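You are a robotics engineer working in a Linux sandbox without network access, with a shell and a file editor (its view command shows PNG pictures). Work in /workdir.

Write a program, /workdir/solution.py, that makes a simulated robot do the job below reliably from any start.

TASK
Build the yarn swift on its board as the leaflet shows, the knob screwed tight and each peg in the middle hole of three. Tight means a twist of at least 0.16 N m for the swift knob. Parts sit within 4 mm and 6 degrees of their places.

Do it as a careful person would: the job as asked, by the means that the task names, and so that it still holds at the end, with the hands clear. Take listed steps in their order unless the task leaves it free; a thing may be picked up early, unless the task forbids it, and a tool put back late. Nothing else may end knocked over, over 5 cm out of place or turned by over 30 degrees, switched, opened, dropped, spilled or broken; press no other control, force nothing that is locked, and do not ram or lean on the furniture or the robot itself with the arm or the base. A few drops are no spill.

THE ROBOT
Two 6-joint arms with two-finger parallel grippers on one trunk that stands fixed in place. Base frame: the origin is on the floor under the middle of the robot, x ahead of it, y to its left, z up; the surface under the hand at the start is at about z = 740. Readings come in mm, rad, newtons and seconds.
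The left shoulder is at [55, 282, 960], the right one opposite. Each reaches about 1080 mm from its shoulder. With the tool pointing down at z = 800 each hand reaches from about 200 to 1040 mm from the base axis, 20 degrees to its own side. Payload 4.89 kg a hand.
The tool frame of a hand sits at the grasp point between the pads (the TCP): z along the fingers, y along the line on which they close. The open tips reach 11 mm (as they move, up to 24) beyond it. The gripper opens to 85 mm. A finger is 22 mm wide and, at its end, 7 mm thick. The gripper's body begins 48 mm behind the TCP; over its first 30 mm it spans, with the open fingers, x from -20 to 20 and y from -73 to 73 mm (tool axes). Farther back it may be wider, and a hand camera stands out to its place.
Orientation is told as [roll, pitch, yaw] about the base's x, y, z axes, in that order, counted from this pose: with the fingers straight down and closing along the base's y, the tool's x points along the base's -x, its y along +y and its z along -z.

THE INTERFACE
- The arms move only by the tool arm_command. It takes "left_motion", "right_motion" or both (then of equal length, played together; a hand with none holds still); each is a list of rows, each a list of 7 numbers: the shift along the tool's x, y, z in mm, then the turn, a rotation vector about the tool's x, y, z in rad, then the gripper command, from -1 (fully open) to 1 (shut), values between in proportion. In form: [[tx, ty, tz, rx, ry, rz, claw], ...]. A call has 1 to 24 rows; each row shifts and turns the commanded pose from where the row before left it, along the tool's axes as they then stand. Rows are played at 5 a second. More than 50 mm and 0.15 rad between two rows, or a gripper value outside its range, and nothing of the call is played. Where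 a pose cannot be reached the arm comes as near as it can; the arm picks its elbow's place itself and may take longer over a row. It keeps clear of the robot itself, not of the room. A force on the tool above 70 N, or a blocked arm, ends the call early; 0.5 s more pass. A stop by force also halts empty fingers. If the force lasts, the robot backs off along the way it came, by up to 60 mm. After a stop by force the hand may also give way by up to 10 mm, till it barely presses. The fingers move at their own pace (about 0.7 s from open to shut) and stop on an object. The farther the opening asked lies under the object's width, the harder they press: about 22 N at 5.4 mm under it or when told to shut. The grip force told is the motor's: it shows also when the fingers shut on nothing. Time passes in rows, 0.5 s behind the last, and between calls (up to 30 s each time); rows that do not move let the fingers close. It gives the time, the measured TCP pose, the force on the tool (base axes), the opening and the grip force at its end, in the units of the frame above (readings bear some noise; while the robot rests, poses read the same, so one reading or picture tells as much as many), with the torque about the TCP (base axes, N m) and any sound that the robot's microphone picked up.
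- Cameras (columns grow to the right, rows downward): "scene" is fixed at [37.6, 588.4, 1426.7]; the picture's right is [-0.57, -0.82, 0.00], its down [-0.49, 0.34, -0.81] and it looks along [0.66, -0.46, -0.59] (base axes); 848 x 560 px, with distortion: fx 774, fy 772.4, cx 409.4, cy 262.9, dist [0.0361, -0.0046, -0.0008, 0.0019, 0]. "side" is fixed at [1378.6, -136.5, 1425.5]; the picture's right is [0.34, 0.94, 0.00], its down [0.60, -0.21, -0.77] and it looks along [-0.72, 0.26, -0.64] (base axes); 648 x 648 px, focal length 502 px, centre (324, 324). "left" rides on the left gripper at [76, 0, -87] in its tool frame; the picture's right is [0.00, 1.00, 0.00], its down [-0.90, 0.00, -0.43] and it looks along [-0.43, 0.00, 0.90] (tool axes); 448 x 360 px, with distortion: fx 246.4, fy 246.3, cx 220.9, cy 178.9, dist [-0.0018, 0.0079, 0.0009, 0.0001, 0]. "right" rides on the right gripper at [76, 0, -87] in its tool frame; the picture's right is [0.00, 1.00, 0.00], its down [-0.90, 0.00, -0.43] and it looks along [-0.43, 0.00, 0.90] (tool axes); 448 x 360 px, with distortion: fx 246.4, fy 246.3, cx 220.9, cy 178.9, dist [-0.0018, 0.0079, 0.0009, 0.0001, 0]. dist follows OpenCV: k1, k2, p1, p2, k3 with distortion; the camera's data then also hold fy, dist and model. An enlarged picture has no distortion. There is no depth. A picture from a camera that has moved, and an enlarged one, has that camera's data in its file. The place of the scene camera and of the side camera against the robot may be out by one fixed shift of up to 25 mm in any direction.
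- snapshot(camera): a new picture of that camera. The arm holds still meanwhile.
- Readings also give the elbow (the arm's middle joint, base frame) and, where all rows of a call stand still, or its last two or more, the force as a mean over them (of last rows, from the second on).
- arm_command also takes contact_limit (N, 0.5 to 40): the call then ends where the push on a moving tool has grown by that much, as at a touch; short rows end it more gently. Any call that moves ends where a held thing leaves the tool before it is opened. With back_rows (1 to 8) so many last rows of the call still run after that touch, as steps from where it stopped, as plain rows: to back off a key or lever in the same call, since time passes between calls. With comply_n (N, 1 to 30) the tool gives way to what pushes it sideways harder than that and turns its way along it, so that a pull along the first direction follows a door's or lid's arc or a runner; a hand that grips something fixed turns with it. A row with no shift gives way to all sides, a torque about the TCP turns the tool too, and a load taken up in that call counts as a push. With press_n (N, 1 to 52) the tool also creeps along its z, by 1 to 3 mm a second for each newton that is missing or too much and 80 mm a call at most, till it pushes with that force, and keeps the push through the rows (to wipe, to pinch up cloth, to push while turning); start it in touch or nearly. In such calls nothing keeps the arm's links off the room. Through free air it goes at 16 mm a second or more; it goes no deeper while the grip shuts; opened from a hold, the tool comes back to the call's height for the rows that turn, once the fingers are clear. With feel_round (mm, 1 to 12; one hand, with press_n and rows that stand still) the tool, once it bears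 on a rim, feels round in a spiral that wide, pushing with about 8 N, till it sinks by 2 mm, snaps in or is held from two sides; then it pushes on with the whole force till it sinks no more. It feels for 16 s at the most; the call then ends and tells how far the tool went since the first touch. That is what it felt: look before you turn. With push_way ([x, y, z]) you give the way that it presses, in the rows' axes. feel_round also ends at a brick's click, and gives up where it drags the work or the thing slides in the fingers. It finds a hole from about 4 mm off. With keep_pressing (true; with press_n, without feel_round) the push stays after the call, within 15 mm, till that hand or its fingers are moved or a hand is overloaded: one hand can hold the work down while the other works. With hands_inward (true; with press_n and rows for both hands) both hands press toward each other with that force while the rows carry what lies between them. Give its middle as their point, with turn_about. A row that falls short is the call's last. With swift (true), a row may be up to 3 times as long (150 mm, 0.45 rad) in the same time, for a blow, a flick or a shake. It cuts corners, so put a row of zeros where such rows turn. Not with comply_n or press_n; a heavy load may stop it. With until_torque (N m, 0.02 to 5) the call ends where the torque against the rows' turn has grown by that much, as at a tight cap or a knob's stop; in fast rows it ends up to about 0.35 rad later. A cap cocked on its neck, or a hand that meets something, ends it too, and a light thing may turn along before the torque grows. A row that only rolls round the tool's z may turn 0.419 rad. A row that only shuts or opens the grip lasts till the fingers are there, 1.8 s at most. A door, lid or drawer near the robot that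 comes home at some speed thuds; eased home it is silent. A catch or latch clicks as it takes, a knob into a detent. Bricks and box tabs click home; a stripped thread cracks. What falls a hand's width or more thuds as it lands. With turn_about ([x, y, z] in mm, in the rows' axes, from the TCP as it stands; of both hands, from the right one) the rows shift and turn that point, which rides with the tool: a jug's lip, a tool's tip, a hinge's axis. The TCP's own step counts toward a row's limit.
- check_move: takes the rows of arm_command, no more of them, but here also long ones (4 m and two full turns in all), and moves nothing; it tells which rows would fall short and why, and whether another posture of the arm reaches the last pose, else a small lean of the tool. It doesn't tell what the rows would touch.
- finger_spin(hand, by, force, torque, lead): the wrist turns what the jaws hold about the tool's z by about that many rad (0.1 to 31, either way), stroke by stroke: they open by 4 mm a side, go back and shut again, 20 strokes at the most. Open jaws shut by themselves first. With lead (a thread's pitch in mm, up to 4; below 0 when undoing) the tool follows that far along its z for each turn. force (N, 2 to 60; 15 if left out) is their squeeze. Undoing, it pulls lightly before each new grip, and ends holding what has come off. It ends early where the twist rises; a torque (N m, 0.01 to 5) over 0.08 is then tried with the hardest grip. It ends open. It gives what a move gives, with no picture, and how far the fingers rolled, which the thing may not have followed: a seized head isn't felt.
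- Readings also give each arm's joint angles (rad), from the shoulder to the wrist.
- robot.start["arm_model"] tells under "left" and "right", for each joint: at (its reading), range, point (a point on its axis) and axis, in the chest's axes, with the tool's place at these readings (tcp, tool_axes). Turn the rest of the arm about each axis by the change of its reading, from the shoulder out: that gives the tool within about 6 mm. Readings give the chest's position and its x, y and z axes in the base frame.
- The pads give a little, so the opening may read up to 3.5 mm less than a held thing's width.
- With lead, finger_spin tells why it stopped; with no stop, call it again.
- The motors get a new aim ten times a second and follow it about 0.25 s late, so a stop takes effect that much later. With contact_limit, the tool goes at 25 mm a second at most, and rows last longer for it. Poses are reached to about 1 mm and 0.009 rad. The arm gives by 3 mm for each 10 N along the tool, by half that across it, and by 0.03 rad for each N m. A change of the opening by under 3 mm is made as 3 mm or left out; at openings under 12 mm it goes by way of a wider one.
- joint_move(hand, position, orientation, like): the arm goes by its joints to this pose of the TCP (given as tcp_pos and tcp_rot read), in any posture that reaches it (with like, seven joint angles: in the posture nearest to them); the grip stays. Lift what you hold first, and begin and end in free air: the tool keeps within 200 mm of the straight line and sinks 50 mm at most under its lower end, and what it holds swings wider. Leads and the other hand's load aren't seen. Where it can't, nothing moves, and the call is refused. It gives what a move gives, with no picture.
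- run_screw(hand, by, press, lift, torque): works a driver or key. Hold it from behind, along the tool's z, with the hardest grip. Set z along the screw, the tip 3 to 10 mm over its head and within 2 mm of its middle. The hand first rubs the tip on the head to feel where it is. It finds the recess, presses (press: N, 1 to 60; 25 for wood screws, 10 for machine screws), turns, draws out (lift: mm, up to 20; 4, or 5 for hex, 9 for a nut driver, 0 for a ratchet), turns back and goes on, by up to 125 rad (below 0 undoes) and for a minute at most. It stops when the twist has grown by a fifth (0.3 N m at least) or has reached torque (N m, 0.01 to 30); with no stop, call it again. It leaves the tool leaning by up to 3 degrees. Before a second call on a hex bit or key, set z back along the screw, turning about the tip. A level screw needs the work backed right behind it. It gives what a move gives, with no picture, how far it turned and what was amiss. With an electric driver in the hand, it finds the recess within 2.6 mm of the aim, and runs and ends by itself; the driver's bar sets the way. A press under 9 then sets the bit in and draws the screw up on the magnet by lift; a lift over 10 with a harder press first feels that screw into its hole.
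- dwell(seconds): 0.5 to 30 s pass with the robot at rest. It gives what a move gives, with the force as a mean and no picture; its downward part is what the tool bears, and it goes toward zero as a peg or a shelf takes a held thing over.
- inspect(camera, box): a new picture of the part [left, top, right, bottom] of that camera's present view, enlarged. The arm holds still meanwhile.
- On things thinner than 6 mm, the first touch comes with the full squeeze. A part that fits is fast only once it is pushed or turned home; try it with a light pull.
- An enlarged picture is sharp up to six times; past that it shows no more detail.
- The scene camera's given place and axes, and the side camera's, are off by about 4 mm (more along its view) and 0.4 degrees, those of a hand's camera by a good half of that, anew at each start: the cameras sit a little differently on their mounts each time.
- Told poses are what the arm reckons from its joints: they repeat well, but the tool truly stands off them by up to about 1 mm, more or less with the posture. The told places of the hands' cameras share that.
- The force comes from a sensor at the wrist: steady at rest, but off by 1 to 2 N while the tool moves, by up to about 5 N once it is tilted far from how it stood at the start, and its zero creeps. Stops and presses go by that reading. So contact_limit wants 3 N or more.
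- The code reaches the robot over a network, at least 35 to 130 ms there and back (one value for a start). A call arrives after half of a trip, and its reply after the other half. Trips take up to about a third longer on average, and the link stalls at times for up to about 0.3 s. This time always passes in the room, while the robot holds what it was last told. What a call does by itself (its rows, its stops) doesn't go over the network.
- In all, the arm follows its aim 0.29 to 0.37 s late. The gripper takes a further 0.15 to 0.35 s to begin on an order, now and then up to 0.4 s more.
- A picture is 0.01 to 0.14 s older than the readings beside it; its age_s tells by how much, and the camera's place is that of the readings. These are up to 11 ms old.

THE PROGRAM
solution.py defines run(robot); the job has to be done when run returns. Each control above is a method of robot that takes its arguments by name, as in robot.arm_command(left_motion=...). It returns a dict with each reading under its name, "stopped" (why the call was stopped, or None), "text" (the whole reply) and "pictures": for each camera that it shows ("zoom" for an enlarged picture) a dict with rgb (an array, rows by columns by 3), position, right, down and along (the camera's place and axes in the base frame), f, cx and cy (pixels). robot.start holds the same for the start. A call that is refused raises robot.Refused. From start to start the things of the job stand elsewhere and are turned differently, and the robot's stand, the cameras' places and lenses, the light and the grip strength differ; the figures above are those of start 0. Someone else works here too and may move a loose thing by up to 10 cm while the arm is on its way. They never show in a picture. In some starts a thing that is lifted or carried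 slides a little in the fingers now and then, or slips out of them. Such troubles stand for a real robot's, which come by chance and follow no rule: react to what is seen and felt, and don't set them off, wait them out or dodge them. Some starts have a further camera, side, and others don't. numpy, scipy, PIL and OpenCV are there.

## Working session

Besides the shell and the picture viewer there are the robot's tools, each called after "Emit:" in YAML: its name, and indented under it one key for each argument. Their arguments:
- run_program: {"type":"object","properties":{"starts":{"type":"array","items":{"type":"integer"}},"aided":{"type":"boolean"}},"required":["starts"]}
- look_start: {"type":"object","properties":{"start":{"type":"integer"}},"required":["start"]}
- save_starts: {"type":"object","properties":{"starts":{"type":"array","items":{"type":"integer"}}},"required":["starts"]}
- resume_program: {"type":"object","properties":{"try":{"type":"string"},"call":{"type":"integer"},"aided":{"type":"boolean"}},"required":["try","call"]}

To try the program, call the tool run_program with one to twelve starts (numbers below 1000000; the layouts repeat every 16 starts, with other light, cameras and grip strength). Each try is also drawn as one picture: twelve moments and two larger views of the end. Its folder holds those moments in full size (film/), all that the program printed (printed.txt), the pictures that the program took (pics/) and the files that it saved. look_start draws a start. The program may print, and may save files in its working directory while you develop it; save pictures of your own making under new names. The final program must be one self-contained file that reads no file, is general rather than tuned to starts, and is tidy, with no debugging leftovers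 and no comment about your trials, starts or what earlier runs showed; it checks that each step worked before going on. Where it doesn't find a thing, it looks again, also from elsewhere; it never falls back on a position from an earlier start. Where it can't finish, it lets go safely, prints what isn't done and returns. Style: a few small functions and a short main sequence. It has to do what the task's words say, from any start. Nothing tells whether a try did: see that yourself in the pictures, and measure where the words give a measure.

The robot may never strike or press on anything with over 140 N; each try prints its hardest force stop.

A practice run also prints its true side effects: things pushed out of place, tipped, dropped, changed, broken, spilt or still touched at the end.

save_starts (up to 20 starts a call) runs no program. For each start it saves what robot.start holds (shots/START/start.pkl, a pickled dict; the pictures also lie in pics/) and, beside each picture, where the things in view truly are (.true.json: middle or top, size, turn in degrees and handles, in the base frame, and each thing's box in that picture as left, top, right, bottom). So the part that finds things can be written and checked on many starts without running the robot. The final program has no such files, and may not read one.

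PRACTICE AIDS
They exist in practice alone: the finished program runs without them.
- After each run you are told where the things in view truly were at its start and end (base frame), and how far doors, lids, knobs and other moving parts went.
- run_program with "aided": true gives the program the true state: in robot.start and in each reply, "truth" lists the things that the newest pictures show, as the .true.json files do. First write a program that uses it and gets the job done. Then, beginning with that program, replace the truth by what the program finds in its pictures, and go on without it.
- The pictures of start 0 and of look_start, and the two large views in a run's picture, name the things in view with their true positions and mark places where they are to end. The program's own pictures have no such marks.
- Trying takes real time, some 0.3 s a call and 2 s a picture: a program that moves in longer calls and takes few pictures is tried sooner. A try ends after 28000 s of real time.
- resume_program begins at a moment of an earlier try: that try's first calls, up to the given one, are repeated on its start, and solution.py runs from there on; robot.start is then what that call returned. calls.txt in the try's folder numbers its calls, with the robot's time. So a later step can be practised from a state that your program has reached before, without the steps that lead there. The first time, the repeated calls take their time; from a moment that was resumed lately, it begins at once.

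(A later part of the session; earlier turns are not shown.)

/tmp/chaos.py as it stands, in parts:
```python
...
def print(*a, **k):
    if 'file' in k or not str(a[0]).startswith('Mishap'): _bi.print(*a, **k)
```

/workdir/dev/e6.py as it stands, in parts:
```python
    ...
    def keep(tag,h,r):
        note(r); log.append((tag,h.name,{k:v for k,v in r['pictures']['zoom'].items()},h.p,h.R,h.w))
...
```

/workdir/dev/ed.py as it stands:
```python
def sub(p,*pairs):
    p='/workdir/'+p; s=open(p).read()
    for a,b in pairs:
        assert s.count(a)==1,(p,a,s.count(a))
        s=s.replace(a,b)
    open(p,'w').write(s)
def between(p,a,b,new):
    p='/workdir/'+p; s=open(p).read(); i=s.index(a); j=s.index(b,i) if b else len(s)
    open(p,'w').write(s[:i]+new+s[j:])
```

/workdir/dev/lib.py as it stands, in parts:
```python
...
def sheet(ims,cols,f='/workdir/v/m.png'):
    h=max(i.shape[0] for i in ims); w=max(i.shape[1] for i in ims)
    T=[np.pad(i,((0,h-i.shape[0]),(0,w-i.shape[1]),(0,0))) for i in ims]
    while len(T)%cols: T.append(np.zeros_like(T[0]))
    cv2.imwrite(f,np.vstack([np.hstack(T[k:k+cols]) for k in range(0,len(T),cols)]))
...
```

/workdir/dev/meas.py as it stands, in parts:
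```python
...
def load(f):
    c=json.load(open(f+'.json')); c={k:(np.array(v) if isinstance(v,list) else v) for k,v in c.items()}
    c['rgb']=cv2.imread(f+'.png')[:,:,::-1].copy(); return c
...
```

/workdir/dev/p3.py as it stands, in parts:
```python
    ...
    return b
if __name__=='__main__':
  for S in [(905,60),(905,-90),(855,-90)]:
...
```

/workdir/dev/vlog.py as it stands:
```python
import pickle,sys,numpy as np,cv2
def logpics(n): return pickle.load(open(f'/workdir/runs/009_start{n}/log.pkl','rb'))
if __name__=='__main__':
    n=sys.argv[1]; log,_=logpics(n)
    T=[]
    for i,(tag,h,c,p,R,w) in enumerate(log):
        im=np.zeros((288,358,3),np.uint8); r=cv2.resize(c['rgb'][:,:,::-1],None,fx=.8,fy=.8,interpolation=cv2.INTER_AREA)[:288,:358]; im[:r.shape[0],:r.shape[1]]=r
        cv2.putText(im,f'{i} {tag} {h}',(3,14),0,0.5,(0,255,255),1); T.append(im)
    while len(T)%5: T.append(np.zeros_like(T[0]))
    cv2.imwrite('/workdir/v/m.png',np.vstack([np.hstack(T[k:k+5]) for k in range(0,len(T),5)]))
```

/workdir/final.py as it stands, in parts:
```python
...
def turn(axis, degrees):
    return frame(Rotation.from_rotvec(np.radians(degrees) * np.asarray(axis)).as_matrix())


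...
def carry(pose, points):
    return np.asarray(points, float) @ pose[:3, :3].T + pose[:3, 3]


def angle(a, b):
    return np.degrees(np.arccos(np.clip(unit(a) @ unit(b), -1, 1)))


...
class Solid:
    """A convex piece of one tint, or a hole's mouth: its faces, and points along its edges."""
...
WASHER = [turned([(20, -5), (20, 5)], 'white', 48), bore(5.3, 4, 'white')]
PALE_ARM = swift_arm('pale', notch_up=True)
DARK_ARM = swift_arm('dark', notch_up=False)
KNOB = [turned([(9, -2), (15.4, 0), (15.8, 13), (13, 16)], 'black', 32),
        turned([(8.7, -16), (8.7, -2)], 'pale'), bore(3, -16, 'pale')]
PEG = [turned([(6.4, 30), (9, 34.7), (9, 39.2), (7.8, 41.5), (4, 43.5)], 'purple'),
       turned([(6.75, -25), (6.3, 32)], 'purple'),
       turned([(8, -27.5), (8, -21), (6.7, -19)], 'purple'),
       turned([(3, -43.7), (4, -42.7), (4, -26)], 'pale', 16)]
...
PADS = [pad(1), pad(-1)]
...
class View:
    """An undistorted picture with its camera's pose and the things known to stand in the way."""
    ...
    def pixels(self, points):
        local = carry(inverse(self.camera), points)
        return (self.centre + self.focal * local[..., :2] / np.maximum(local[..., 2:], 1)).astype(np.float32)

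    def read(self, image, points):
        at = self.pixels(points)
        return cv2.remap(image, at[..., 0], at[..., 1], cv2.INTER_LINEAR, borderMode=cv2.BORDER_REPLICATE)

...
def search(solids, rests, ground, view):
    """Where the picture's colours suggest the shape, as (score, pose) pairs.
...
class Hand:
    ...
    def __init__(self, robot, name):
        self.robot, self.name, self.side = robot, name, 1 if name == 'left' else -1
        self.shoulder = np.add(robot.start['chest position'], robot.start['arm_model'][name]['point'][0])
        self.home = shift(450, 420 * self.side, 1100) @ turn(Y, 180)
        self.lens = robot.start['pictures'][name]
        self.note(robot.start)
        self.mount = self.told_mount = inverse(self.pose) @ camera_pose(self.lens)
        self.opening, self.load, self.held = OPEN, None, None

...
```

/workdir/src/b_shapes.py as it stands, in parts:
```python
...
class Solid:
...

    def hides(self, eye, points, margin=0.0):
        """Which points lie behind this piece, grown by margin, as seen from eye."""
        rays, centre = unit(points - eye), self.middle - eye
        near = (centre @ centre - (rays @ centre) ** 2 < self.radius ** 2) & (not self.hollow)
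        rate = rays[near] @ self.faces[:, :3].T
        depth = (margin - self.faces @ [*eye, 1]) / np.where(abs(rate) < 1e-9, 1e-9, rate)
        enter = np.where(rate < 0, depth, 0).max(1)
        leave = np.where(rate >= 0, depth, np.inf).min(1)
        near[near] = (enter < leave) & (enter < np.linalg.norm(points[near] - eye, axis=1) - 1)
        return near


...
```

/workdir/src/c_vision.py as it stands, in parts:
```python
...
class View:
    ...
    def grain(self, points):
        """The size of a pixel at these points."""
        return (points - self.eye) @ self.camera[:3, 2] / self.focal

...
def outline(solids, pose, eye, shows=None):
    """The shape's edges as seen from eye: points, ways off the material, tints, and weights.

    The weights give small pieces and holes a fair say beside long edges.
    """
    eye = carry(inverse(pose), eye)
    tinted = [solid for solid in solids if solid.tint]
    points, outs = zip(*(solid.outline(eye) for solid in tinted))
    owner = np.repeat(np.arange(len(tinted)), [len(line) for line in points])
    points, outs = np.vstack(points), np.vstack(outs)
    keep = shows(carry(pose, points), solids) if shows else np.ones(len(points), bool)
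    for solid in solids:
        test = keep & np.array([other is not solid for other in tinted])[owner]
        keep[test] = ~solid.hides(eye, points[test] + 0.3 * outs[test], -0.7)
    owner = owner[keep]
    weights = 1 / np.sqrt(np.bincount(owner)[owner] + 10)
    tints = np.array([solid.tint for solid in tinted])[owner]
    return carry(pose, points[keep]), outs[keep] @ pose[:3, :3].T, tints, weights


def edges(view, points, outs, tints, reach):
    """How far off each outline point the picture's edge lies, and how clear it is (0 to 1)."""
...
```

Emit:
run_program:
  starts: [0,1,2,7,9,12,13,14]
  aided: true

```text
start 0: the program ran to its end; ended at 828 s after 285 calls; force stops 0; side effects: none; picture: runs/012_start0/film.png
truly, at the start (base frame, mm): bearing washer middle [720.0, 219.0, 757.0], turned -146.0 degrees; pale swift arm middle [635.0, 10.0, 761.0], turned -90.0 degrees; dark swift arm middle [549.0, 54.0, 761.0], turned -94.0 degrees; swift peg middle [685.0, 280.0, 797.0], turned -90.0 degrees; swift peg middle [755.0, 280.0, 797.0], turned -90.0 degrees; swift peg middle [685.0, -260.0, 797.0], turned -90.0 degrees; swift peg middle [755.0, -260.0, 797.0], turned -90.0 degrees; swift knob middle [944.0, -202.0, 755.0], turned 121.0 degrees; swift board middle [705.0, 10.0, 755.0], turned -90.0 degrees; swift base middle [755.0, 10.0, 783.0], turned -90.0 degrees
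truly, at the end (base frame, mm): bearing washer middle [755.0, 10.0, 779.0], turned -80.0 degrees; pale swift arm middle [578.0, 1.0, 761.0], turned -93.0 degrees; dark swift arm middle [547.0, 54.0, 761.0], turned -93.0 degrees; swift peg middle [685.0, 280.0, 797.0], turned -90.0 degrees; swift peg middle [755.0, 280.0, 797.0], turned -90.0 degrees; swift peg middle [685.0, -260.0, 797.0], turned -90.0 degrees; swift peg middle [755.0, -260.0, 797.0], turned -90.0 degrees; swift knob middle [944.0, -202.0, 755.0], turned 121.0 degrees
Not done: pale arm, dark arm, knob, peg, peg, peg, peg
clock 828 real 1510 pics 158

start 1: the program ran to its end; ended at 1222 s after 506 calls; force stops 0; side effects: none; picture: runs/012_start1/film.png
truly, at the start (base frame, mm): bearing washer middle [856.0, 93.0, 757.0], turned -56.0 degrees; pale swift arm middle [685.0, -40.0, 761.0], turned -90.0 degrees; dark swift arm middle [585.0, -60.0, 760.0], turned 95.0 degrees; swift peg middle [735.0, 230.0, 797.0], turned -90.0 degrees; swift peg middle [805.0, 230.0, 797.0], turned -90.0 degrees; swift peg middle [735.0, -310.0, 797.0], turned -90.0 degrees; swift peg middle [805.0, -310.0, 797.0], turned -90.0 degrees; swift knob middle [894.0, -345.0, 768.0], turned -118.0 degrees; swift board middle [755.0, -40.0, 755.0], turned -90.0 degrees; swift base middle [805.0, -40.0, 783.0], turned -90.0 degrees
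truly, at the end (base frame, mm): bearing washer middle [805.0, -42.0, 779.0], turned -107.0 degrees; pale swift arm middle [805.0, -42.0, 793.0], turned 92.0 degrees; dark swift arm middle [566.0, -62.0, 749.0], turned 88.0 degrees; swift peg middle [735.0, 230.0, 797.0], turned -90.0 degrees; swift peg middle [805.0, 230.0, 797.0], turned -90.0 degrees; swift peg middle [735.0, -310.0, 797.0], turned -90.0 degrees; swift peg middle [805.0, -310.0, 797.0], turned -90.0 degrees; swift knob middle [894.0, -345.0, 768.0], turned -118.0 degrees
Not done: dark arm, knob, peg, peg, peg, peg
clock 1222 real 1933 pics 229

start 2: the program ran to its end; ended at 160 s after 67 calls; force stops 0; side effects: none; picture: runs/012_start2/film.png
truly, at the start (base frame, mm): bearing washer middle [921.0, 215.0, 757.0], turned 41.0 degrees; pale swift arm middle [785.0, 60.0, 761.0], turned -90.0 degrees; dark swift arm middle [725.0, 60.0, 761.0], turned -90.0 degrees; swift peg middle [835.0, 330.0, 797.0], turned -90.0 degrees; swift peg middle [905.0, 330.0, 797.0], turned -90.0 degrees; swift peg middle [835.0, -210.0, 797.0], turned -90.0 degrees; swift peg middle [905.0, -210.0, 797.0], turned -90.0 degrees; swift knob middle [1086.0, -133.0, 756.0], turned 102.0 degrees; swift board middle [855.0, 60.0, 755.0], turned -90.0 degrees
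truly, at the end (base frame, mm): bearing washer middle [1035.0, 214.0, 752.0], turned -146.0 degrees; pale swift arm middle [785.0, 60.0, 761.0], turned -90.0 degrees; dark swift arm middle [725.0, 60.0, 761.0], turned -90.0 degrees; swift peg middle [835.0, 330.0, 797.0], turned -90.0 degrees; swift peg middle [905.0, 330.0, 797.0], turned -90.0 degrees; swift peg middle [835.0, -210.0, 797.0], turned -90.0 degrees; swift peg middle [905.0, -210.0, 797.0], turned -90.0 degrees; swift knob middle [1086.0, -133.0, 756.0], turned 102.0 degrees; swift base middle [905.0, 60.0, 783.0], turned -90.0 degrees; swift board middle [855.0, 60.0, 755.0], turned -90.0 degrees
Not done: washer, pale arm, dark arm, knob, peg, peg, peg, peg
solution.py", line 1073, in free_hands
    if not hand.holding() and distance(hand.pose, hand.home) > 30:
           ~~~~~~~~~~~~^^
  File "solution.py", line 473, in holding
    self.play([self.pose])
    ~~~~~~~~~^^^^^^^^^^^^^
  File "solution.py", line 451, in play
    reply = self.robot.arm_command(**{f'{self.name}_motion': np.array(rows[n:n + 24]).tolist()}, **guard)
  File "solution.py", line 1127, in call
    r = getattr(s.r, name)(**kw)
           ~~~~~~~~~~~~^^
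Refused: -1.0047058823529413 is not a number from -1 to 1

clock 159 real 341 pics 30

start 7: the program ran to its end; ended at 456 s after 179 calls; force stops 0; side effects: swift upper is still touched; picture: runs/012_start7/film.png
truly, at the start (base frame, mm): bearing washer middle [870.0, 151.0, 757.0], turned -169.0 degrees; pale swift arm middle [735.0, -40.0, 761.0], turned -90.0 degrees; dark swift arm middle [675.0, -40.0, 761.0], turned -90.0 degrees; swift peg middle [785.0, 230.0, 797.0], turned -90.0 degrees; swift peg middle [855.0, 230.0, 797.0], turned -90.0 degrees; swift peg middle [785.0, -310.0, 797.0], turned -90.0 degrees; swift peg middle [855.0, -310.0, 797.0], turned -90.0 degrees; swift knob middle [947.0, -254.0, 768.0], turned -154.0 degrees; orange t-shirt middle [781.0, 578.0, 772.0], its own corners (two of the hem, then the upper outer ends) [[786.0, 499.0, 741.0], [777.0, 571.0, 741.0], [879.0, 627.0, 741.0], [704.0, 523.0, 741.0]], the middle of its top edge [803.0, 662.0, 745.0], 20% lying open; swift board middle [805.0, -40.0, 755.0], turned -90.0 degrees; swift base middle [855.0, -40.0, 783.0], turned -90.0 degrees
truly, at the end (base frame, mm): bearing washer middle [855.0, -40.0, 779.0], turned 178.0 degrees; pale swift arm middle [855.0, -39.0, 793.0], turned -90.0 degrees; dark swift arm middle [592.0, -3.0, 925.0], turned 89.0 degrees; swift peg middle [785.0, 230.0, 797.0], turned -90.0 degrees; swift peg middle [855.0, 230.0, 797.0], turned -90.0 degrees; swift peg middle [785.0, -310.0, 797.0], turned -90.0 degrees; swift peg middle [855.0, -310.0, 797.0], turned -90.0 degrees; swift knob middle [947.0, -254.0, 768.0], turned -154.0 degrees; swift board middle [805.0, -40.0, 755.0], turned -90.0 degrees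; swift base middle [855.0, -39.0, 783.0], turned -90.0 degrees
Not done: dark arm, knob, peg, peg, peg, peg
ing, hand.width + 16 * (hand.opening == 0)))
    ~~~~~~~^^^^^^^^^^^^^^^^^^^^^^^^^^^^^^^^^^^^^^^^^^^^^^^^^^^^^^^^^^^^^^^^
  File "solution.py", line 1172, in g
    try: r = f(*a, **k)
             ~^^^^^^^^^
  File "solution.py", line 853, in release
    hand.glide(hand.pose @ shift(z=-STAND_OFF))
    ~~~~~~~~~~^^^^^^^^^^^^^^^^^^^^^^^^^^^^^^^^^
  File "solution.py", line 462, in glide
    self.move(*self.line(self.posture(self.pose), self.posture(goal))[1:])
    ~~~~~~~~~^^^^^^^^^^^^^^^^^^^^^^^^^^^^^^^^^^^^^^^^^^^^^^^^^^^^^^^^^^^^^
  File "solution.py", line 459, in move
    raise Trouble(f'the {self.name} hand was stopped on its way')
<run_path>.Trouble: the left hand was stopped on its way

clock 456 real 868 pics 68

start 9: the program ran to its end; ended at 718 s after 266 calls; force stops 0; side effects: none; picture: runs/012_start9/film.png
truly, at the start (base frame, mm): bearing washer middle [757.0, 262.0, 757.0], turned 140.0 degrees; pale swift arm middle [685.0, 110.0, 761.0], turned -90.0 degrees; dark swift arm middle [625.0, 110.0, 761.0], turned -90.0 degrees; swift peg middle [735.0, 380.0, 797.0], turned -90.0 degrees; swift peg middle [805.0, 380.0, 797.0], turned -90.0 degrees; swift peg middle [735.0, -160.0, 797.0], turned -90.0 degrees; swift peg middle [805.0, -160.0, 797.0], turned -90.0 degrees; swift knob middle [890.0, -74.0, 768.0], turned 61.0 degrees; swift board middle [755.0, 110.0, 755.0], turned -90.0 degrees; swift base middle [805.0, 110.0, 783.0], turned -90.0 degrees
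truly, at the end (base frame, mm): bearing washer middle [805.0, 110.0, 779.0], turned 95.0 degrees; pale swift arm middle [660.0, 262.0, 761.0], turned 90.0 degrees; dark swift arm middle [625.0, 110.0, 761.0], turned -89.0 degrees; swift peg middle [735.0, 380.0, 797.0], turned -90.0 degrees; swift peg middle [805.0, 380.0, 797.0], turned -90.0 degrees; swift peg middle [735.0, -160.0, 797.0], turned -90.0 degrees; swift peg middle [805.0, -160.0, 797.0], turned -90.0 degrees; swift knob middle [890.0, -74.0, 768.0], turned 61.0 degrees
Not done: pale arm, dark arm, knob, peg, peg, peg, peg
clock 718 real 1345 pics 151

start 12: the program ran to its end; ended at 886 s after 342 calls; force stops 0; side effects: none; picture: runs/012_start12/film.png
truly, at the start (base frame, mm): bearing washer middle [764.0, 91.0, 757.0], turned 161.0 degrees; pale swift arm middle [635.0, -40.0, 761.0], turned -90.0 degrees; dark swift arm middle [575.0, -40.0, 761.0], turned -90.0 degrees; swift peg middle [685.0, 230.0, 797.0], turned -90.0 degrees; swift peg middle [755.0, 230.0, 797.0], turned -90.0 degrees; swift peg middle [685.0, -310.0, 797.0], turned -90.0 degrees; swift peg middle [755.0, -310.0, 797.0], turned -90.0 degrees; swift knob middle [833.0, -304.0, 768.0], turned 77.0 degrees; swift base middle [755.0, -40.0, 783.0], turned -90.0 degrees; swift board middle [705.0, -40.0, 755.0], turned -90.0 degrees
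truly, at the end (base frame, mm): bearing washer middle [755.0, -40.0, 779.0], turned -76.0 degrees; pale swift arm middle [615.0, -62.0, 766.0], turned 90.0 degrees; dark swift arm middle [571.0, -40.0, 761.0], turned -92.0 degrees; swift peg middle [693.0, 225.0, 803.0], turned -91.0 degrees; swift peg middle [755.0, 230.0, 797.0], turned -90.0 degrees; swift peg middle [685.0, -310.0, 797.0], turned -90.0 degrees; swift peg middle [755.0, -310.0, 797.0], turned -90.0 degrees; swift knob middle [833.0, -304.0, 768.0], turned 77.0 degrees; orange t-shirt middle [681.0, 578.0, 772.0], its own corners (two of the hem, then the upper outer ends) [[686.0, 499.0, 741.0], [677.0, 571.0, 741.0], [779.0, 627.0, 741.0], [604.0, 523.0, 741.0]], the middle of its top edge [703.0, 662.0, 745.0], 20% lying open
Not done: pale arm, dark arm, knob, peg, peg, peg, peg
clock 886 real 1617 pics 186

start 13: the program ran to its end; ended at 736 s after 384 calls; force stops 0; side effects: swift washer on the floor; picture: runs/012_start13/film.png
truly, at the start (base frame, mm): bearing washer middle [724.0, 94.0, 757.0], turned -38.0 degrees; pale swift arm middle [585.0, -40.0, 761.0], turned -90.0 degrees; dark swift arm middle [525.0, -40.0, 761.0], turned -90.0 degrees; swift peg middle [635.0, 230.0, 797.0], turned -90.0 degrees; swift peg middle [705.0, 230.0, 797.0], turned -90.0 degrees; swift peg middle [635.0, -310.0, 797.0], turned -90.0 degrees; swift peg middle [705.0, -310.0, 797.0], turned -90.0 degrees; swift knob middle [807.0, -180.0, 768.0], turned -34.0 degrees; swift board middle [655.0, -40.0, 755.0], turned -90.0 degrees; swift base middle [705.0, -40.0, 783.0], turned -90.0 degrees; orange t-shirt middle [631.0, 578.0, 772.0], its own corners (two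 of the hem, then the upper outer ends) [[636.0, 499.0, 741.0], [627.0, 571.0, 741.0], [729.0, 627.0, 741.0], [554.0, 523.0, 741.0]], the middle of its top edge [653.0, 662.0, 745.0], 20% lying open; leaflet middle [1029.0, 217.0, 873.0], turned -103.0 degrees
truly, at the end (base frame, mm): bearing washer middle [1136.0, 2391.0, 21.0], turned 80.0 degrees; pale swift arm middle [585.0, -40.0, 761.0], turned -90.0 degrees; dark swift arm middle [525.0, -40.0, 761.0], turned -90.0 degrees; swift peg middle [635.0, 230.0, 797.0], turned -90.0 degrees; swift peg middle [705.0, 230.0, 797.0], turned -90.0 degrees; swift peg middle [635.0, -310.0, 797.0], turned -90.0 degrees; swift peg middle [705.0, -310.0, 797.0], turned -90.0 degrees; swift knob middle [807.0, -180.0, 768.0], turned -34.0 degrees; orange t-shirt middle [631.0, 578.0, 772.0], its own corners (two of the hem, then the upper outer ends) [[636.0, 499.0, 741.0], [627.0, 571.0, 741.0], [729.0, 627.0, 741.0], [554.0, 523.0, 741.0]], the middle of its top edge [653.0, 662.0, 745.0], 20% lying open
Not done: washer, pale arm, dark arm, knob, peg, peg, peg, peg
clock 736 real 1145 pics 249

start 14: the program ran to its end; ended at 788 s after 273 calls; force stops 0; side effects: none; picture: runs/012_start14/film.png
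truly, at the start (base frame, mm): bearing washer middle [798.0, 109.0, 757.0], turned -46.0 degrees; pale swift arm middle [685.0, -40.0, 761.0], turned -90.0 degrees; dark swift arm middle [625.0, -40.0, 761.0], turned -90.0 degrees; swift peg middle [735.0, 230.0, 797.0], turned -90.0 degrees; swift peg middle [805.0, 230.0, 797.0], turned -90.0 degrees; swift peg middle [735.0, -310.0, 797.0], turned -90.0 degrees; swift peg middle [805.0, -310.0, 797.0], turned -90.0 degrees; swift knob middle [970.0, -177.0, 754.0], turned 63.0 degrees; swift base middle [805.0, -40.0, 783.0], turned -90.0 degrees; swift board middle [755.0, -40.0, 755.0], turned -90.0 degrees
truly, at the end (base frame, mm): bearing washer middle [804.0, -40.0, 779.0], turned 6.0 degrees; pale swift arm middle [832.0, -42.0, 788.0], turned 87.0 degrees; dark swift arm middle [625.0, -40.0, 761.0], turned -90.0 degrees; swift peg middle [735.0, 230.0, 797.0], turned -90.0 degrees; swift peg middle [805.0, 230.0, 797.0], turned -90.0 degrees; swift peg middle [735.0, -310.0, 797.0], turned -90.0 degrees; swift peg middle [805.0, -310.0, 797.0], turned -90.0 degrees; swift knob middle [970.0, -177.0, 754.0], turned 63.0 degrees
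Not done: pale arm, dark arm, knob, peg, peg, peg, peg
clock 788 real 1432 pics 139
```

```bash
cd /workdir && cat > dev/drops.py <<'E'
import sys,glob,re,pickle
for d in sorted(glob.glob('/workdir/runs/%s*'%sys.argv[1]),key=lambda d:int(d.split('start')[1])):
    L=open(d+'/log.txt').read().split('\n'); print(d.split('/')[-1]); last=None; n=0; want=None; seen=0
    for l in L:
        m=re.match(r'\s*([\d.]+) (.*)',l)
        if not m: continue
        t,r=m.groups()
        if r.startswith('! DROP'): want=r.split()[2]; seen=0; print('  ',t,r[2:],end=' '); last='drop'; n=0
        elif want and 'fit#' in r and (' %s '%want) in r and 'err' in r and not seen:
            w=r.split(); sc=float(w[2]); x=re.search(r'\[([^\]]*)\] tilt ([\d.]+).*err \[([^\]]*)\] true tilt (\d+) yaw (\S+)',r)
            p=[float(a)-float(b) for a,b in zip(x.group(1).split(),x.group(3).split())]
            print('-> true',[round(a) for a in p],'tilt',x.group(4),'yaw',x.group(5),end=' '); seen=1
        elif r.startswith('> choose ') and want: print('| found',end=' '); want=None
        elif r.startswith('! install'):
            msg=r[10:]
            if msg!=last and msg!='drop': print('\n        ',t,msg,end=' ')
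            last=msg
        elif r.startswith('> choose_meeting'): print('| handover',end=' ')
        elif r.startswith('> set_down'): print('| setdown',end=' ')
        elif r.startswith('> put') and last: print('| put'); last=None
        elif 'STOP' in r and 'force on the tool changed' not in r and 'torque grew' not in r: print('\n        ',t,r[r.index('STOP'):][:110],end=' ')
    print()
E
python dev/drops.py 012 | grep -v "^$"
```

```text
012_start0
   96.1 DROP washer at [ -6.  32. 100.] -> true [734, 127, 757] tilt 180 yaw -141.0 | found | put
| handover | handover    251.3 DROP pale arm at [-124.   -8.  158.] -> true [578, 1, 761] tilt 0 yaw -93.0 | found 
         349.6 the pale arm lies where no hand can grip it 
012_start1
   98.8 DROP washer at [ -0.   0. 100.] -> true [805, -40, 779] tilt 0 yaw -107.0 | found | handover | handover    218.4 DROP pale arm at [-219.   43.  177.] -> true [642, -16, 761] tilt 180 yaw -87.0 | found | handover | handover    403.9 DROP pale arm at [-191.   35.  168.] -> true [626, -15, 761] tilt 0 yaw 91.0 | found | handover | handover | put
         648.7 the pale arm did not go in | setdown 
         655.0 STOP stopped in row 11 (right hand): the held thing left the tool; the commanded pose is now th  | handover | handover | put
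         805.4 the dark arm lies where no hand can grip it 
012_start2
   93.3 DROP washer at [  5.  51. 100.] -> true [1035, 214, 752] tilt 160 yaw -146.0 | found 
         112.2 the washer lies where no hand can grip it 
012_start7
   99.0 DROP washer at [ 10. 136. 100.] -> true [862, 90, 757] tilt 180 yaw 157.0 | found | put
| handover | handover    264.0 DROP pale arm at [-28.   3. 112.] -> true [855, -39, 793] tilt 180 yaw -90.0 | found | handover 
         431.7 the left hand was stopped on its way 
012_start9
         79.8 the jaws missed the washer    148.7 DROP washer at [ 4. 14. 99.] -> true [805, 110, 779] tilt 0 yaw 95.0 | found | handover 
         251.0 the pale arm is not where it should be | setdown 
         324.9 the pale arm lies where no hand can grip it 
012_start12
   97.3 DROP washer at [ 2. 29. 99.] -> true [808, 133, 757] tilt 0 yaw -1.0 | found | put
         207.6 STOP stopped in row 5 (right hand): the held thing left the tool; the commanded pose is now the  
         207.6 the right hand was stopped on its way | handover    325.5 DROP pale arm at [-85.  17. 142.] -> true [631, -21, 761] tilt 180 yaw -97.0 | found 
         394.3 the pale arm lies where no hand can grip it | handover | handover 
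         546.9 the pale arm is not where it should be | setdown 
         658.9 the pale arm lies where no hand can grip it 
012_start13
   88.0 DROP washer at [ 4. 27. 99.] -> true [1136, 2391, 21] tilt 90 yaw 80.0 
         187.3 no washer is seen 
012_start14
   94.9 DROP washer at [ -6. 127. 100.] -> true [800, 74, 757] tilt 0 yaw -54.0 | found | put
| handover | handover    263.7 DROP pale arm at [  1.  -0. 105.] -> true [825, -42, 790] tilt 131 yaw 87.0 | found 
         340.4 the pale arm lies where no hand can grip it 
         504.6 the jaws missed the pale arm 
         569.6 the pale arm lies where no hand can grip it 
```

```bash
cd /workdir && grep -B7 -A1 "held thing left" runs/012_start12/log.txt | cut -c1-150; grep -B9 "held thing left" runs/012_start1/log.txt | cut -c1-170; grep -B6 "jaws missed the washer" runs/012_start9/log.txt | cut -c1-170 | head -8; for s in 0 7 14 9 12; do grep "fit.* pale" runs/012_start$s/log.txt | head -3 | cut -c1-140; done
```

```text
 190.9    cmd r 2  [449.9, -420.7, 1099.0] w 44.0 f [0.4, 0.1, 0.0] mz 0.0 q4 1.94 q7 -0.36  
 196.2    cmd l 23  [449.4, 420.7, 1098.3] w 56.5 f [-1.0, 0.6, 0.1] mz 0.03 q4 1.94 q7 -0.36  
 201.3    cmd r 22  [635.0, -9.7, 824.0] w 44.0 f [0.7, -0.2, -0.2] mz 0.0 q4 1.46 q7 -1.14  
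 201.3   fit#36 pale 0.99 [635.  -40.7 761.7] tilt 178.9 hd 90.1 moved [1.2 0.8 0.3] err [-0.  -0.7  0.7] true tilt 0 yaw -90.0
 202.5    cmd r 2  [637.0, -8.4, 808.7] w 44.0 f [0.6, 0.5, 0.4] mz 0.01 q4 1.46 q7 -1.15  
 204.5    cmd r 7 {'contact_limit': 6} [634.6, -8.4, 779.5] w 44.0 f [1.5, 0.1, 0.0] mz 0.01 q4 1.49 q7 -1.14  
 206.1    cmd r 2  [634.7, -8.5, 779.6] w 28.0 f [0.4, 1.0, 0.4] mz -0.01 q4 1.49 q7 -1.14  
 207.6    cmd r 5  [635.3, -8.5, 824.6] w 0.0 f [0.0, 0.0, -1.2] mz -0.01 q4 1.47 q7 -1.14 STOP stopped in row 5 (right hand): the held thing left the
 207.6 ! take the right hand was stopped on its way
 648.7   fit#95 base 0.89 [804.7 -41.9 752.5] tilt 0.2 hd 1.2 moved [ 0.1 -0.1 -0.2] err [-0.3  0.1  1. ] true tilt 0 yaw -90.0 pale [(-89.0, 180)]
 648.7 ! insert the pale arm did not go in
 648.7 ! put the pale arm did not go in
 648.7 ! install the pale arm did not go in
 648.7 > free_hands
 649.9    cmd l 2  [449.5, 419.4, 1100.2] w 44.3 f [-0.9, 0.0, -0.3] mz -0.02 q4 1.93 q7 -0.35  
 651.0    cmd r 2  [805.3, -82.1, 812.0] w 27.9 f [-0.1, 0.9, -0.2] mz 0.02 q4 0.89 q7 -1.25  
 652.3    cmd r 3  [805.8, -83.2, 856.7] w 27.9 f [-0.4, -0.4, 0.2] mz 0.02 q4 0.84 q7 -1.25  
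 652.3 > set_down right
 655.0    cmd r 13  [664.8, -230.6, 853.8] w 0.0 f [0.6, 0.6, 0.4] mz 0.02 q4 1.63 q7 -1.39 STOP stopped in row 11 (right hand): the held thing left the tool; the command
  72.9    cmd l 22  [759.2, 262.8, 821.8] w 56.4 f [0.1, 0.2, 1.2] mz 0.02 q4 1.44 q7 0.46  
  72.9   fit#20 washer 1.00 [757.1 262.5 756.5] tilt 1.2 hd 24.5 moved [-0.9  0.6 -0.5] err [ 0.1  0.5 -0.5] true tilt 0 yaw 140.0
  74.1    cmd l 2  [758.6, 262.4, 805.9] w 56.4 f [0.2, -0.3, 0.1] mz 0.0 q4 1.44 q7 0.46  
  76.2    cmd l 7 {'contact_limit': 6} [756.9, 262.2, 776.7] w 56.4 f [0.1, 0.2, 0.3] mz 0.02 q4 1.46 q7 0.46  
  77.9    cmd l 2  [757.6, 262.4, 776.3] w 0.0 f [0.2, 0.4, 0.1] mz 0.0 q4 1.46 q7 0.46  
  79.8    cmd l 2  [757.6, 262.4, 776.4] w 56.9 f [0.2, 0.5, 0.0] mz -0.01 q4 1.46 q7 0.46  
  79.8 ! take the jaws missed the washer
  79.8 ! install the jaws missed the washer
  13.2   fit#4 base 0.79 [754.5   9.2 751.8] tilt 0.1 hd 0.4 moved [-1.8 -2.3  2.3] err [-0.5 -0.8  0.3] true tilt 0 yaw -90.0 pale [(-90.0,
  22.4   fit#8 pale 0.94 [635.1   9.2 760.8] tilt 1.4 hd 89.9 moved [ 0.6 -3.2  0. ] err [ 0.1 -0.8 -0.2] true tilt 0 yaw -90.0
  22.4   fit#8 pale 0.95 [635.1   9.2 761. ] tilt 1.5 hd 89.9 moved [-0.  -0.   0.1] err [ 0.1 -0.8 -0. ] true tilt 0 yaw -90.0
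  17.2   fit#4 base 0.77 [855.2 -40.8 752.4] tilt 0.0 hd 0.4 moved [1.4 0.3 3.3] err [ 0.2 -0.8  0.9] true tilt 0 yaw -90.0 pale [(-90.0, 0)
  21.6   fit#8 pale 0.96 [735.1 -40.8 761.2] tilt 1.4 hd 90.1 moved [-0.1 -0.2 -0.2] err [ 0.1 -0.8  0.2] true tilt 0 yaw -90.0
 117.4   fit#24 pale 1.00 [734.5 -40.8 761.3] tilt 178.2 hd 90.2 moved [-3.8  2.8 -0.1] err [-0.5 -0.8  0.3] true tilt 0 yaw -90.0
  17.5   fit#4 base 0.78 [804.7 -40.3 752.4] tilt 0.1 hd 0.1 moved [-0.6  1.2  0.5] err [-0.3 -0.3  0.9] true tilt 0 yaw -90.0 pale [(-90.0,
  21.9   fit#8 pale 0.92 [685.5 -40.2 761.2] tilt 179.5 hd 90.0 moved [ 0.8 -0.8 -0.2] err [ 0.5 -0.2  0.2] true tilt 0 yaw -90.0
  21.9   fit#8 pale 0.97 [685.6 -40.2 760.8] tilt 0.2 hd 90.0 moved [ 0.1  0.  -0.4] err [ 0.6 -0.2 -0.2] true tilt 0 yaw -90.0
  13.6   fit#4 base 0.78 [804.2 110.  752. ] tilt 0.1 hd 0.1 moved [1.2 1.1 1.4] err [-0.8 -0.   0.5] true tilt 0 yaw -90.0 pale [(-90.0, 0)
  22.8   fit#8 pale 0.97 [685.6 109.1 760.9] tilt 0.4 hd 90.1 moved [ 1.4 -1.7 -0.2] err [ 0.6 -0.9 -0.1] true tilt 0 yaw -90.0
  93.3   fit#24 pale 1.00 [685.2 110.9 760.8] tilt 178.1 hd 90.1 moved [-2.  -2.9 -0.2] err [ 0.2  0.9 -0.2] true tilt 0 yaw -90.0
  16.9   fit#4 base 0.78 [755.  -39.8 752.5] tilt 0.1 hd 0.1 moved [1.6 1.5 2.8] err [0.  0.2 1. ] true tilt 0 yaw -90.0 pale [(-90.0, 0)]
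  21.1   fit#8 pale 0.96 [634.3 -39.5 761.5] tilt 1.5 hd 90.1 moved [-0.7 -0.4  0. ] err [-0.7  0.5  0.5] true tilt 0 yaw -90.0
 114.3   fit#24 pale 1.00 [633.7 -41.5 761.3] tilt 178.8 hd 90.2 moved [-1.3  0.6 -0.1] err [-1.3 -1.5  0.3] true tilt 0 yaw -90.0
```

```bash
cd /workdir/dev && export OMP_NUM_THREADS=1 OPENBLAS_NUM_THREADS=1 && cat >> lib.py <<'E'
MODELS=dict(washer=WASHER,pale=PALE_ARM,dark=DARK_ARM,knob=KNOB,peg=PEG,pads=PADS)
_FC={}
def fits(run):
    if run not in _FC:
        _FC.clear(); _FC[run]=pickle.load(open(f'/workdir/runs/{run}/fits.pkl','rb'))
    return _FC[run]
def fview(run,f,screens=True):
    solids=MODELS.get(f['name']) or [Solid(*s) for s in f['solids']]
    sc=[(solids if isinstance(so,str) else [Solid(*s) for s in so],p) for so,p in f['screens']] if screens else []
    v=View(dict(rgb=fits(run)[1][f['n']],f=f['f'],cx=f['c'][0],cy=f['c'][1]),f['camera'],sc); v.raw=fits(run)[1][f['n']]
    return v,solids
def crop(v,pts,size=200,tag='',gamma=.6):
    at=v.pixels(pts); c=(at.min(0)+at.max(0))/2; r=np.ptp(at,axis=0).max()/2; k=size/2/r
    im=cv2.warpAffine(v.raw[:,:,::-1],np.array([[k,0,size/2-k*c[0]],[0,k,size/2-k*c[1]]]),(size,size),flags=cv2.INTER_CUBIC)
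    im=(255*(im/255)**gamma).astype(np.uint8); cv2.putText(im,tag,(2,12),0,.4,(0,255,255),1,cv2.LINE_AA); return im
E
cat > n1.py <<'E'
from lib import *
ims={}
for run in ['012_start1','012_start12','012_start7','012_start14']:
    for f in fits(run)[0]:
        if f['name'] in('pale','dark') and f['score']>.8 and f['truth'] and f['caller'] in('sight','examine','sight_load'):
            t=f['truth'][0]
            if t['tilt'] in(0,1,2,179,180,178):
                key=(f['name'],t['tilt']>90,f['caller'])
                L=ims.setdefault(key,{})
                if len(L)<2 and run not in L:
                    v,s=fview(run,f,False); L[run]=crop(v,carry(f['pose'],list(itertools.product((-38,38),(-20,20),(-9,9)))),190,f"{f['name']} {'FLIPPED' if key[1] else 'up'} {f['caller']}")
out=[]
for nm in('pale','dark'):
    for fl in(False,True):
        for c in('examine','sight','sight_load'):
            L=list(ims.get((nm,fl,c),{}).values()); out+=L+[np.zeros((190,190,3),np.uint8)]*(2-len(L))
sheet(out,6)
E
python n1.py; grep "fit.* washer" ../runs/012_start9/log.txt | sed -n 2,5p | cut -c1-150
```

```text
  22.8   fit#6 washer 0.04 [806.7 108.2 773.9] tilt 1.1 hd 0.1 moved [ 3.9 -1.4 -5.1] err [  49.7 -153.8   16.9] true tilt 0 yaw 140.0
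  22.8   fit#7 washer 0.98 [758.  261.8 757. ] tilt 1.0 hd 0.3 moved [-1.   0.9 -0. ] err [ 1.  -0.2 -0. ] true tilt 0 yaw 140.0
  72.9   fit#20 washer 1.00 [757.1 262.5 756.5] tilt 1.2 hd 24.5 moved [-0.9  0.6 -0.5] err [ 0.1  0.5 -0.5] true tilt 0 yaw 140.0
  93.3   fit#22 washer 0.03 [805.9 112.6 779.1] tilt 0.3 hd 0.1 moved [1.7 2.6 0. ] err [ -34.1 -107.4   22.1] true tilt 0 yaw 136.0
```

View /workdir/v/m.png

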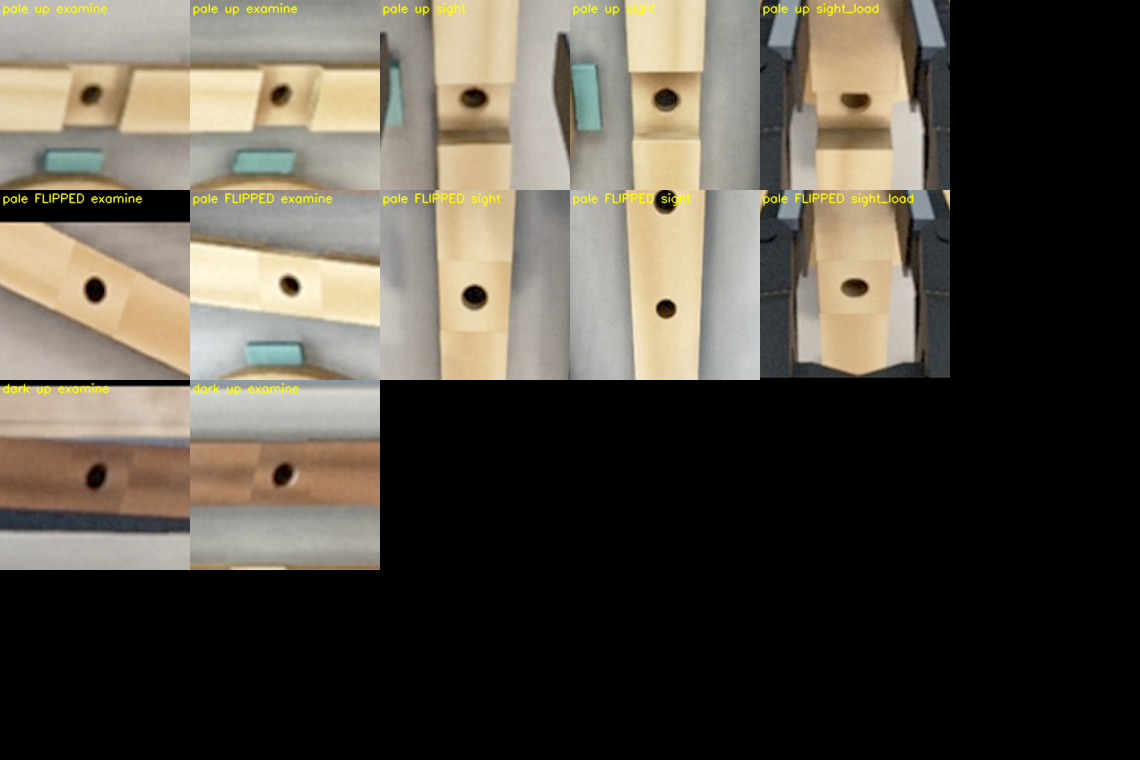

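```bash
cd /workdir && awk '$1>395 && $1<440' runs/012_start7/log.txt | cut -c1-230 | head -24; grep -v cmd runs/012_start9/log.txt | awk '$1>160 && $1<252' | grep -v "peg\|knob\|dark\|base" | cut -c1-170 | tail -9
```

```text
 396.6    cmd r 2  [450.1, -419.5, 1101.3] w 44.0 f [0.4, 0.5, 1.7] mz 0.0 q4 1.93 q7 -0.35  
 400.7    cmd l 17  [449.0, 418.9, 1099.5] w 44.5 f [0.8, 0.2, -0.1] mz 0.0 q4 1.94 q7 -0.34  
 406.0    cmd r 23  [688.3, -14.0, 830.2] w 44.0 f [0.3, 1.3, 1.8] mz 0.02 q4 1.15 q7 -1.24  
 406.0   fit#68 dark 0.71 [671.  -44.4 766.4] tilt 103.7 hd 90.2 moved [-3.7 -4.2  0. ] err [-4.  -4.4  5.4] true tilt 0 yaw -90.0
 407.6    cmd r 2  [683.2, -15.6, 815.6] w 44.0 f [0.7, 1.8, 2.3] mz 0.06 q4 1.17 q7 -1.24  
 409.8    cmd r 8 {'contact_limit': 6} [676.0, -14.5, 786.4] w 44.0 f [0.6, 0.9, 1.6] mz 0.04 q4 1.22 q7 -1.23  
 411.5    cmd r 2  [676.0, -14.4, 787.1] w 28.8 f [-0.1, 0.5, 3.9] mz 0.1 q4 1.21 q7 -1.23  
 413.0    cmd r 4  [676.1, -14.3, 822.7] w 28.8 f [0.4, 1.3, 0.1] mz 0.02 q4 1.19 q7 -1.23  
 413.0 > choose_meeting right
 418.6    cmd r 24  [596.5, -26.7, 918.6] w 28.8 f [0.8, -3.3, -0.8] mz 0.25 q4 1.88 q7 1.36  
 421.1    cmd r 9  [574.6, -29.8, 944.9] w 28.8 f [0.9, -3.3, -1.0] mz 0.34 q4 1.98 q7 2.06  
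 421.1 > take dark arm
 422.2    cmd l 2  [449.0, 418.9, 1099.5] w 44.5 f [0.3, 0.2, -0.3] mz 0.01 q4 1.94 q7 -0.34  
 428.1    cmd l 24  [505.4, 200.3, 1225.5] w 44.5 f [-0.8, 0.2, -0.9] mz 0.06 q4 2.36 q7 0.52  
 430.8    cmd l 24  [532.5, 101.7, 1228.4] w 44.5 f [-0.6, -0.6, -0.2] mz 0.19 q4 1.93 q7 0.91  ['left hand out of reach, approached as far as the arm can: row 10 (row 10: joint 4 at its end (1 is at the shoulder); short by 8.0 mm
 431.7    cmd l 1  [532.4, 101.9, 1228.4] w 44.5 f [-0.5, -0.4, 0.0] mz 0.17 q4 1.93 q7 0.91  
 431.7 ! take the left hand was stopped on its way
 431.7 ! install the left hand was stopped on its way
 431.7 > free_hands
 432.8    cmd l 2  [532.4, 101.9, 1228.4] w 44.5 f [-0.6, -0.7, -0.2] mz 0.2 q4 1.93 q7 0.91  
 432.8 > release left
 433.9    cmd l 2  [532.4, 101.9, 1228.4] w 44.5 f [-0.7, -0.6, 0.0] mz 0.2 q4 1.93 q7 0.91  
 434.8    cmd l 3  [529.1, 102.0, 1226.0] w 44.5 f [-0.5, -1.0, -0.2] mz 0.25 q4 1.94 q7 0.91  ['left hand out of reach, approached as far as the arm can: row 1 (row 1: joint 4 at its end (1 is at the shoulder); short by 20.0 mm a
 434.8 ! release the left hand was stopped on its way
 213.9   plan left cost 9.4 inlean -29 grip [ 32.  -20.7   0. ] from [685.  109.7 766. ] tilt 103.7 hd -90.5 to None
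 213.9 > take pale arm
 229.2   fit#48 pale 0.58 [686.9 111.3 766. ] tilt 104.1 hd -89.6 moved [ 1.9  1.6 -0. ] err [1.9 1.3 5. ] true tilt 0 yaw -90.0
 236.6 > choose_meeting left
 244.6 > take pale arm
 251.0   fit#49 pale 0.48 [587.6   6.  929.7] tilt 42.3 hd 93.1 moved [-2.4  6.  -0.3] err [2.6 4.  2.7] true tilt 59 yaw 92.0
 251.0 ! take the pale arm is not where it should be
 251.0 ! install the pale arm is not where it should be
 251.0 > free_hands
```

```bash
cd /workdir/dev && export OMP_NUM_THREADS=1 OPENBLAS_NUM_THREADS=1 && cat > n2.py <<'E'
from lib import *
import os
R=collections.defaultdict(list)
for run in sorted(os.listdir('/workdir/runs')):
    if run[:3] not in('011','012'): continue
    done=set()
    for f in fits(run)[0]:
        if f['name'] in('pale','dark') and f['score']>.8 and f['truth'] and f['caller'] in('examine','spot') and f['n'] not in done:
            t=f['truth'][0]
            if t['tilt'] in(0,1,2,179,180,178) and np.linalg.norm(f['pose'][:3,3]-t['centre'])<5 and t['centre'][2]<770:
                done.add(f['n']); v,s=fview(run,f,False); T=f['pose']
                if T[2,2]<0: T=T@turn(X,180)
                xs=np.arange(-24,25,2.)
                P=carry(T,[[(x,y,9) for x in xs] for y in (-10,-8,8,10)])
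                b=v.read(v.rgb,P).mean((0,2))
                inner=b[abs(xs)<=14].min(); outer=min(b[xs<-16].mean(),b[xs>16].mean())
                R[f['name'],'notch up' if (t['tilt']>90)!=(f['name']=='pale') else 'notch down'].append(inner/outer)
for k,v in R.items(): print(k,len(v),np.percentile(v,[0,5,50,95,100]))
E
python n2.py
```

```text
('pale', 'notch up') 49 [0.31 0.42 0.6  0.71 0.73]
('dark', 'notch down') 62 [0.04 0.5  0.93 0.97 0.99]
('pale', 'notch down') 2 [0.99 0.99 1.   1.   1.  ]
```

```bash
cd /workdir/dev && export OMP_NUM_THREADS=1 OPENBLAS_NUM_THREADS=1 && python - <<'E'
from ed import *
sub('src/b_shapes.py',('''    def hides(self''','''    def touches(self, points):
        return (points @ self.faces[:, :3].T + self.faces[:, 3]).max(1) < (-np.inf if self.hollow else 0.1)

    def hides(self'''))
sub('src/c_vision.py',('''    for solid in solids:
        test = keep & np.array([other is not solid for other in tinted])[owner]
        keep[test] = ~solid.hides(eye, points[test] + 0.3 * outs[test], -0.7)
''','''    holes = np.array([solid.hollow for solid in tinted])[owner]
    for solid in solids:
        test = keep & np.array([other is not solid for other in tinted])[owner]
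        seam = solid.touches(points[test]) & ~holes[test]
        keep[test] = ~seam & ~solid.hides(eye, points[test] + 0.3 * outs[test], -0.7)
'''))
import pickle
s=pickle.load(open('/workdir/shots/0/start.pkl','rb'))
for k in ('at','range'): print(k,s['arm_model']['left'][k])
E
cat > n3.py <<'E'
from lib import *
import os,time
def shares(solids,pose,view):
    P,O,T,W=outline(solids,pose,view.eye,view.shows)
    if len(P)<20: return 0,0
    g,c=edges(view,P,O,T,.7); found=np.clip(c/.3,0,1)*(abs(g)<.35+view.grain(P))
    d=O@view.camera[:3,:2]; ways=np.array([[np.cos(a),np.sin(a)] for a in np.arange(12)*np.pi/12]); w=W[:,None]*(d@ways.T)**2
    return np.average(found,weights=W),((found@w)/w.sum(0)).min()
if __name__=='__main__':
  R=collections.defaultdict(list); t0=time.time()
  for run in sorted(os.listdir('/workdir/runs')):
    if run[:3] not in('011','012'): continue
    done=collections.Counter()
    for f in fits(run)[0]:
        if f['name'] in MODELS and f['truth'] and f['score']>.45:
            t=min(f['truth'],key=lambda t:np.linalg.norm(f['pose'][:3,3]-t['centre'])); tl=angle(f['pose'][:3,2],Z)
            e=np.linalg.norm(f['pose'][:3,3]-t['centre']); dt=abs(tl-t['tilt']); 
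            if f['name'] in('washer','pale','dark'): dt=min(dt,abs(180-tl-t['tilt']))
            ok=e<4 and dt<6; bad=e>10 or dt>25
            c={'spot':'survey','examine':'survey'}.get(f['caller'],f['caller'])
            key=(f['name'],c,'ok' if ok else 'BAD' if bad else 'so')
            if key[2]=='so' or done[key]>=4: continue
            done[key]+=1
            v,s=fview(run,f); R[key].append((f['score'],*shares(s,f['pose'],v)))
  for k in sorted(R):
    v=np.array(R[k]); q=[0,10,50] if k[2]=='ok' else [50,90,100]
    print('%-7s%-11s%-4s%4d'%(*k,len(v)),q,'old',np.percentile(v[:,0],q),'all',np.percentile(v[:,1],q),'worst',np.percentile(v[:,2],q))
E
python n3.py
```

```text
at [0.04398, -0.11973, 0.0, 1.81793, 1.69838, 1.57621, 0.04328]
range [[-2.96706, 2.96706], [-1.65806, 1.95477], [0.0, 0.0], [0.03491, 2.86234], [-1.15192, 4.76475], [-2.96706, 2.96706], [-3.05433, 3.05433]]
dark   sight      BAD    1 [50, 90, 100] old [0.71 0.71 0.71] all [0.69 0.69 0.69] worst [0.67 0.67 0.67]
dark   sight      ok    20 [0, 10, 50] old [0.63 0.68 0.94] all [0.65 0.72 0.96] worst [0.63 0.68 0.83]
dark   sight_load ok    35 [0, 10, 50] old [0.88 0.92 0.95] all [0.93 0.94 0.97] worst [0.78 0.9  0.95]
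dark   survey     BAD   33 [50, 90, 100] old [0.76 0.92 0.94] all [0.79 0.94 0.96] worst [0.39 0.84 0.92]
dark   survey     ok    39 [0, 10, 50] old [0.9  0.94 0.97] all [0.9  0.96 0.99] worst [0.72 0.89 0.98]
knob   sight      ok    40 [0, 10, 50] old [0.76 0.8  0.89] all [0.76 0.79 0.88] worst [0.67 0.72 0.85]
knob   sight_load ok    35 [0, 10, 50] old [0.79 0.87 0.92] all [0.79 0.85 0.92] worst [0.63 0.74 0.86]
knob   survey     BAD   31 [50, 90, 100] old [0.56 0.73 0.96] all [0.57 0.84 0.97] worst [0.48 0.79 0.96]
knob   survey     ok    51 [0, 10, 50] old [0.69 0.77 0.94] all [0.74 0.79 0.94] worst [0.61 0.68 0.9 ]
pale   sight      BAD    5 [50, 90, 100] old [0.68 0.84 0.86] all [0.67 0.9  0.92] worst [0.56 0.76 0.88]
pale   sight      ok    35 [0, 10, 50] old [0.72 0.85 0.94] all [0.75 0.84 0.95] worst [0.38 0.6  0.9 ]
pale   sight_load ok    42 [0, 10, 50] old [0.77 0.83 0.88] all [0.75 0.83 0.88] worst [0.71 0.76 0.81]
pale   survey     BAD   21 [50, 90, 100] old [0.84 0.95 0.95] all [0.86 0.95 0.96] worst [0.57 0.86 0.88]
pale   survey     ok    43 [0, 10, 50] old [0.83 0.9  0.97] all [0.77 0.91 0.98] worst [0.75 0.85 0.96]
peg    sight      ok    40 [0, 10, 50] old [0.87 0.9  0.92] all [0.87 0.93 0.96] worst [0.7  0.91 0.94]
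peg    sight_load ok    40 [0, 10, 50] old [0.82 0.84 0.87] all [0.83 0.86 0.92] worst [0.8  0.84 0.9 ]
peg    survey     BAD   66 [50, 90, 100] old [0.59 0.7  0.92] all [0.64 0.78 0.99] worst [0.53 0.72 0.99]
peg    survey     ok    79 [0, 10, 50] old [0.85 0.88 0.93] all [0.88 0.91 0.96] worst [0.8  0.88 0.94]
washer sight      ok    41 [0, 10, 50] old [0.69 0.74 1.  ] all [0.69 0.74 1.  ] worst [0.59 0.62 1.  ]
washer sight_load ok    59 [0, 10, 50] old [0.79 0.83 0.9 ] all [0.79 0.82 0.91] worst [0.66 0.72 0.84]
washer survey     BAD    5 [50, 90, 100] old [0.57 0.83 1.  ] all [0.57 0.83 1.  ] worst [0.51 0.81 1.  ]
washer survey     ok    28 [0, 10, 50] old [0.83 0.93 1.  ] all [0.83 0.93 1.  ] worst [0.7  0.88 1.  ]
```

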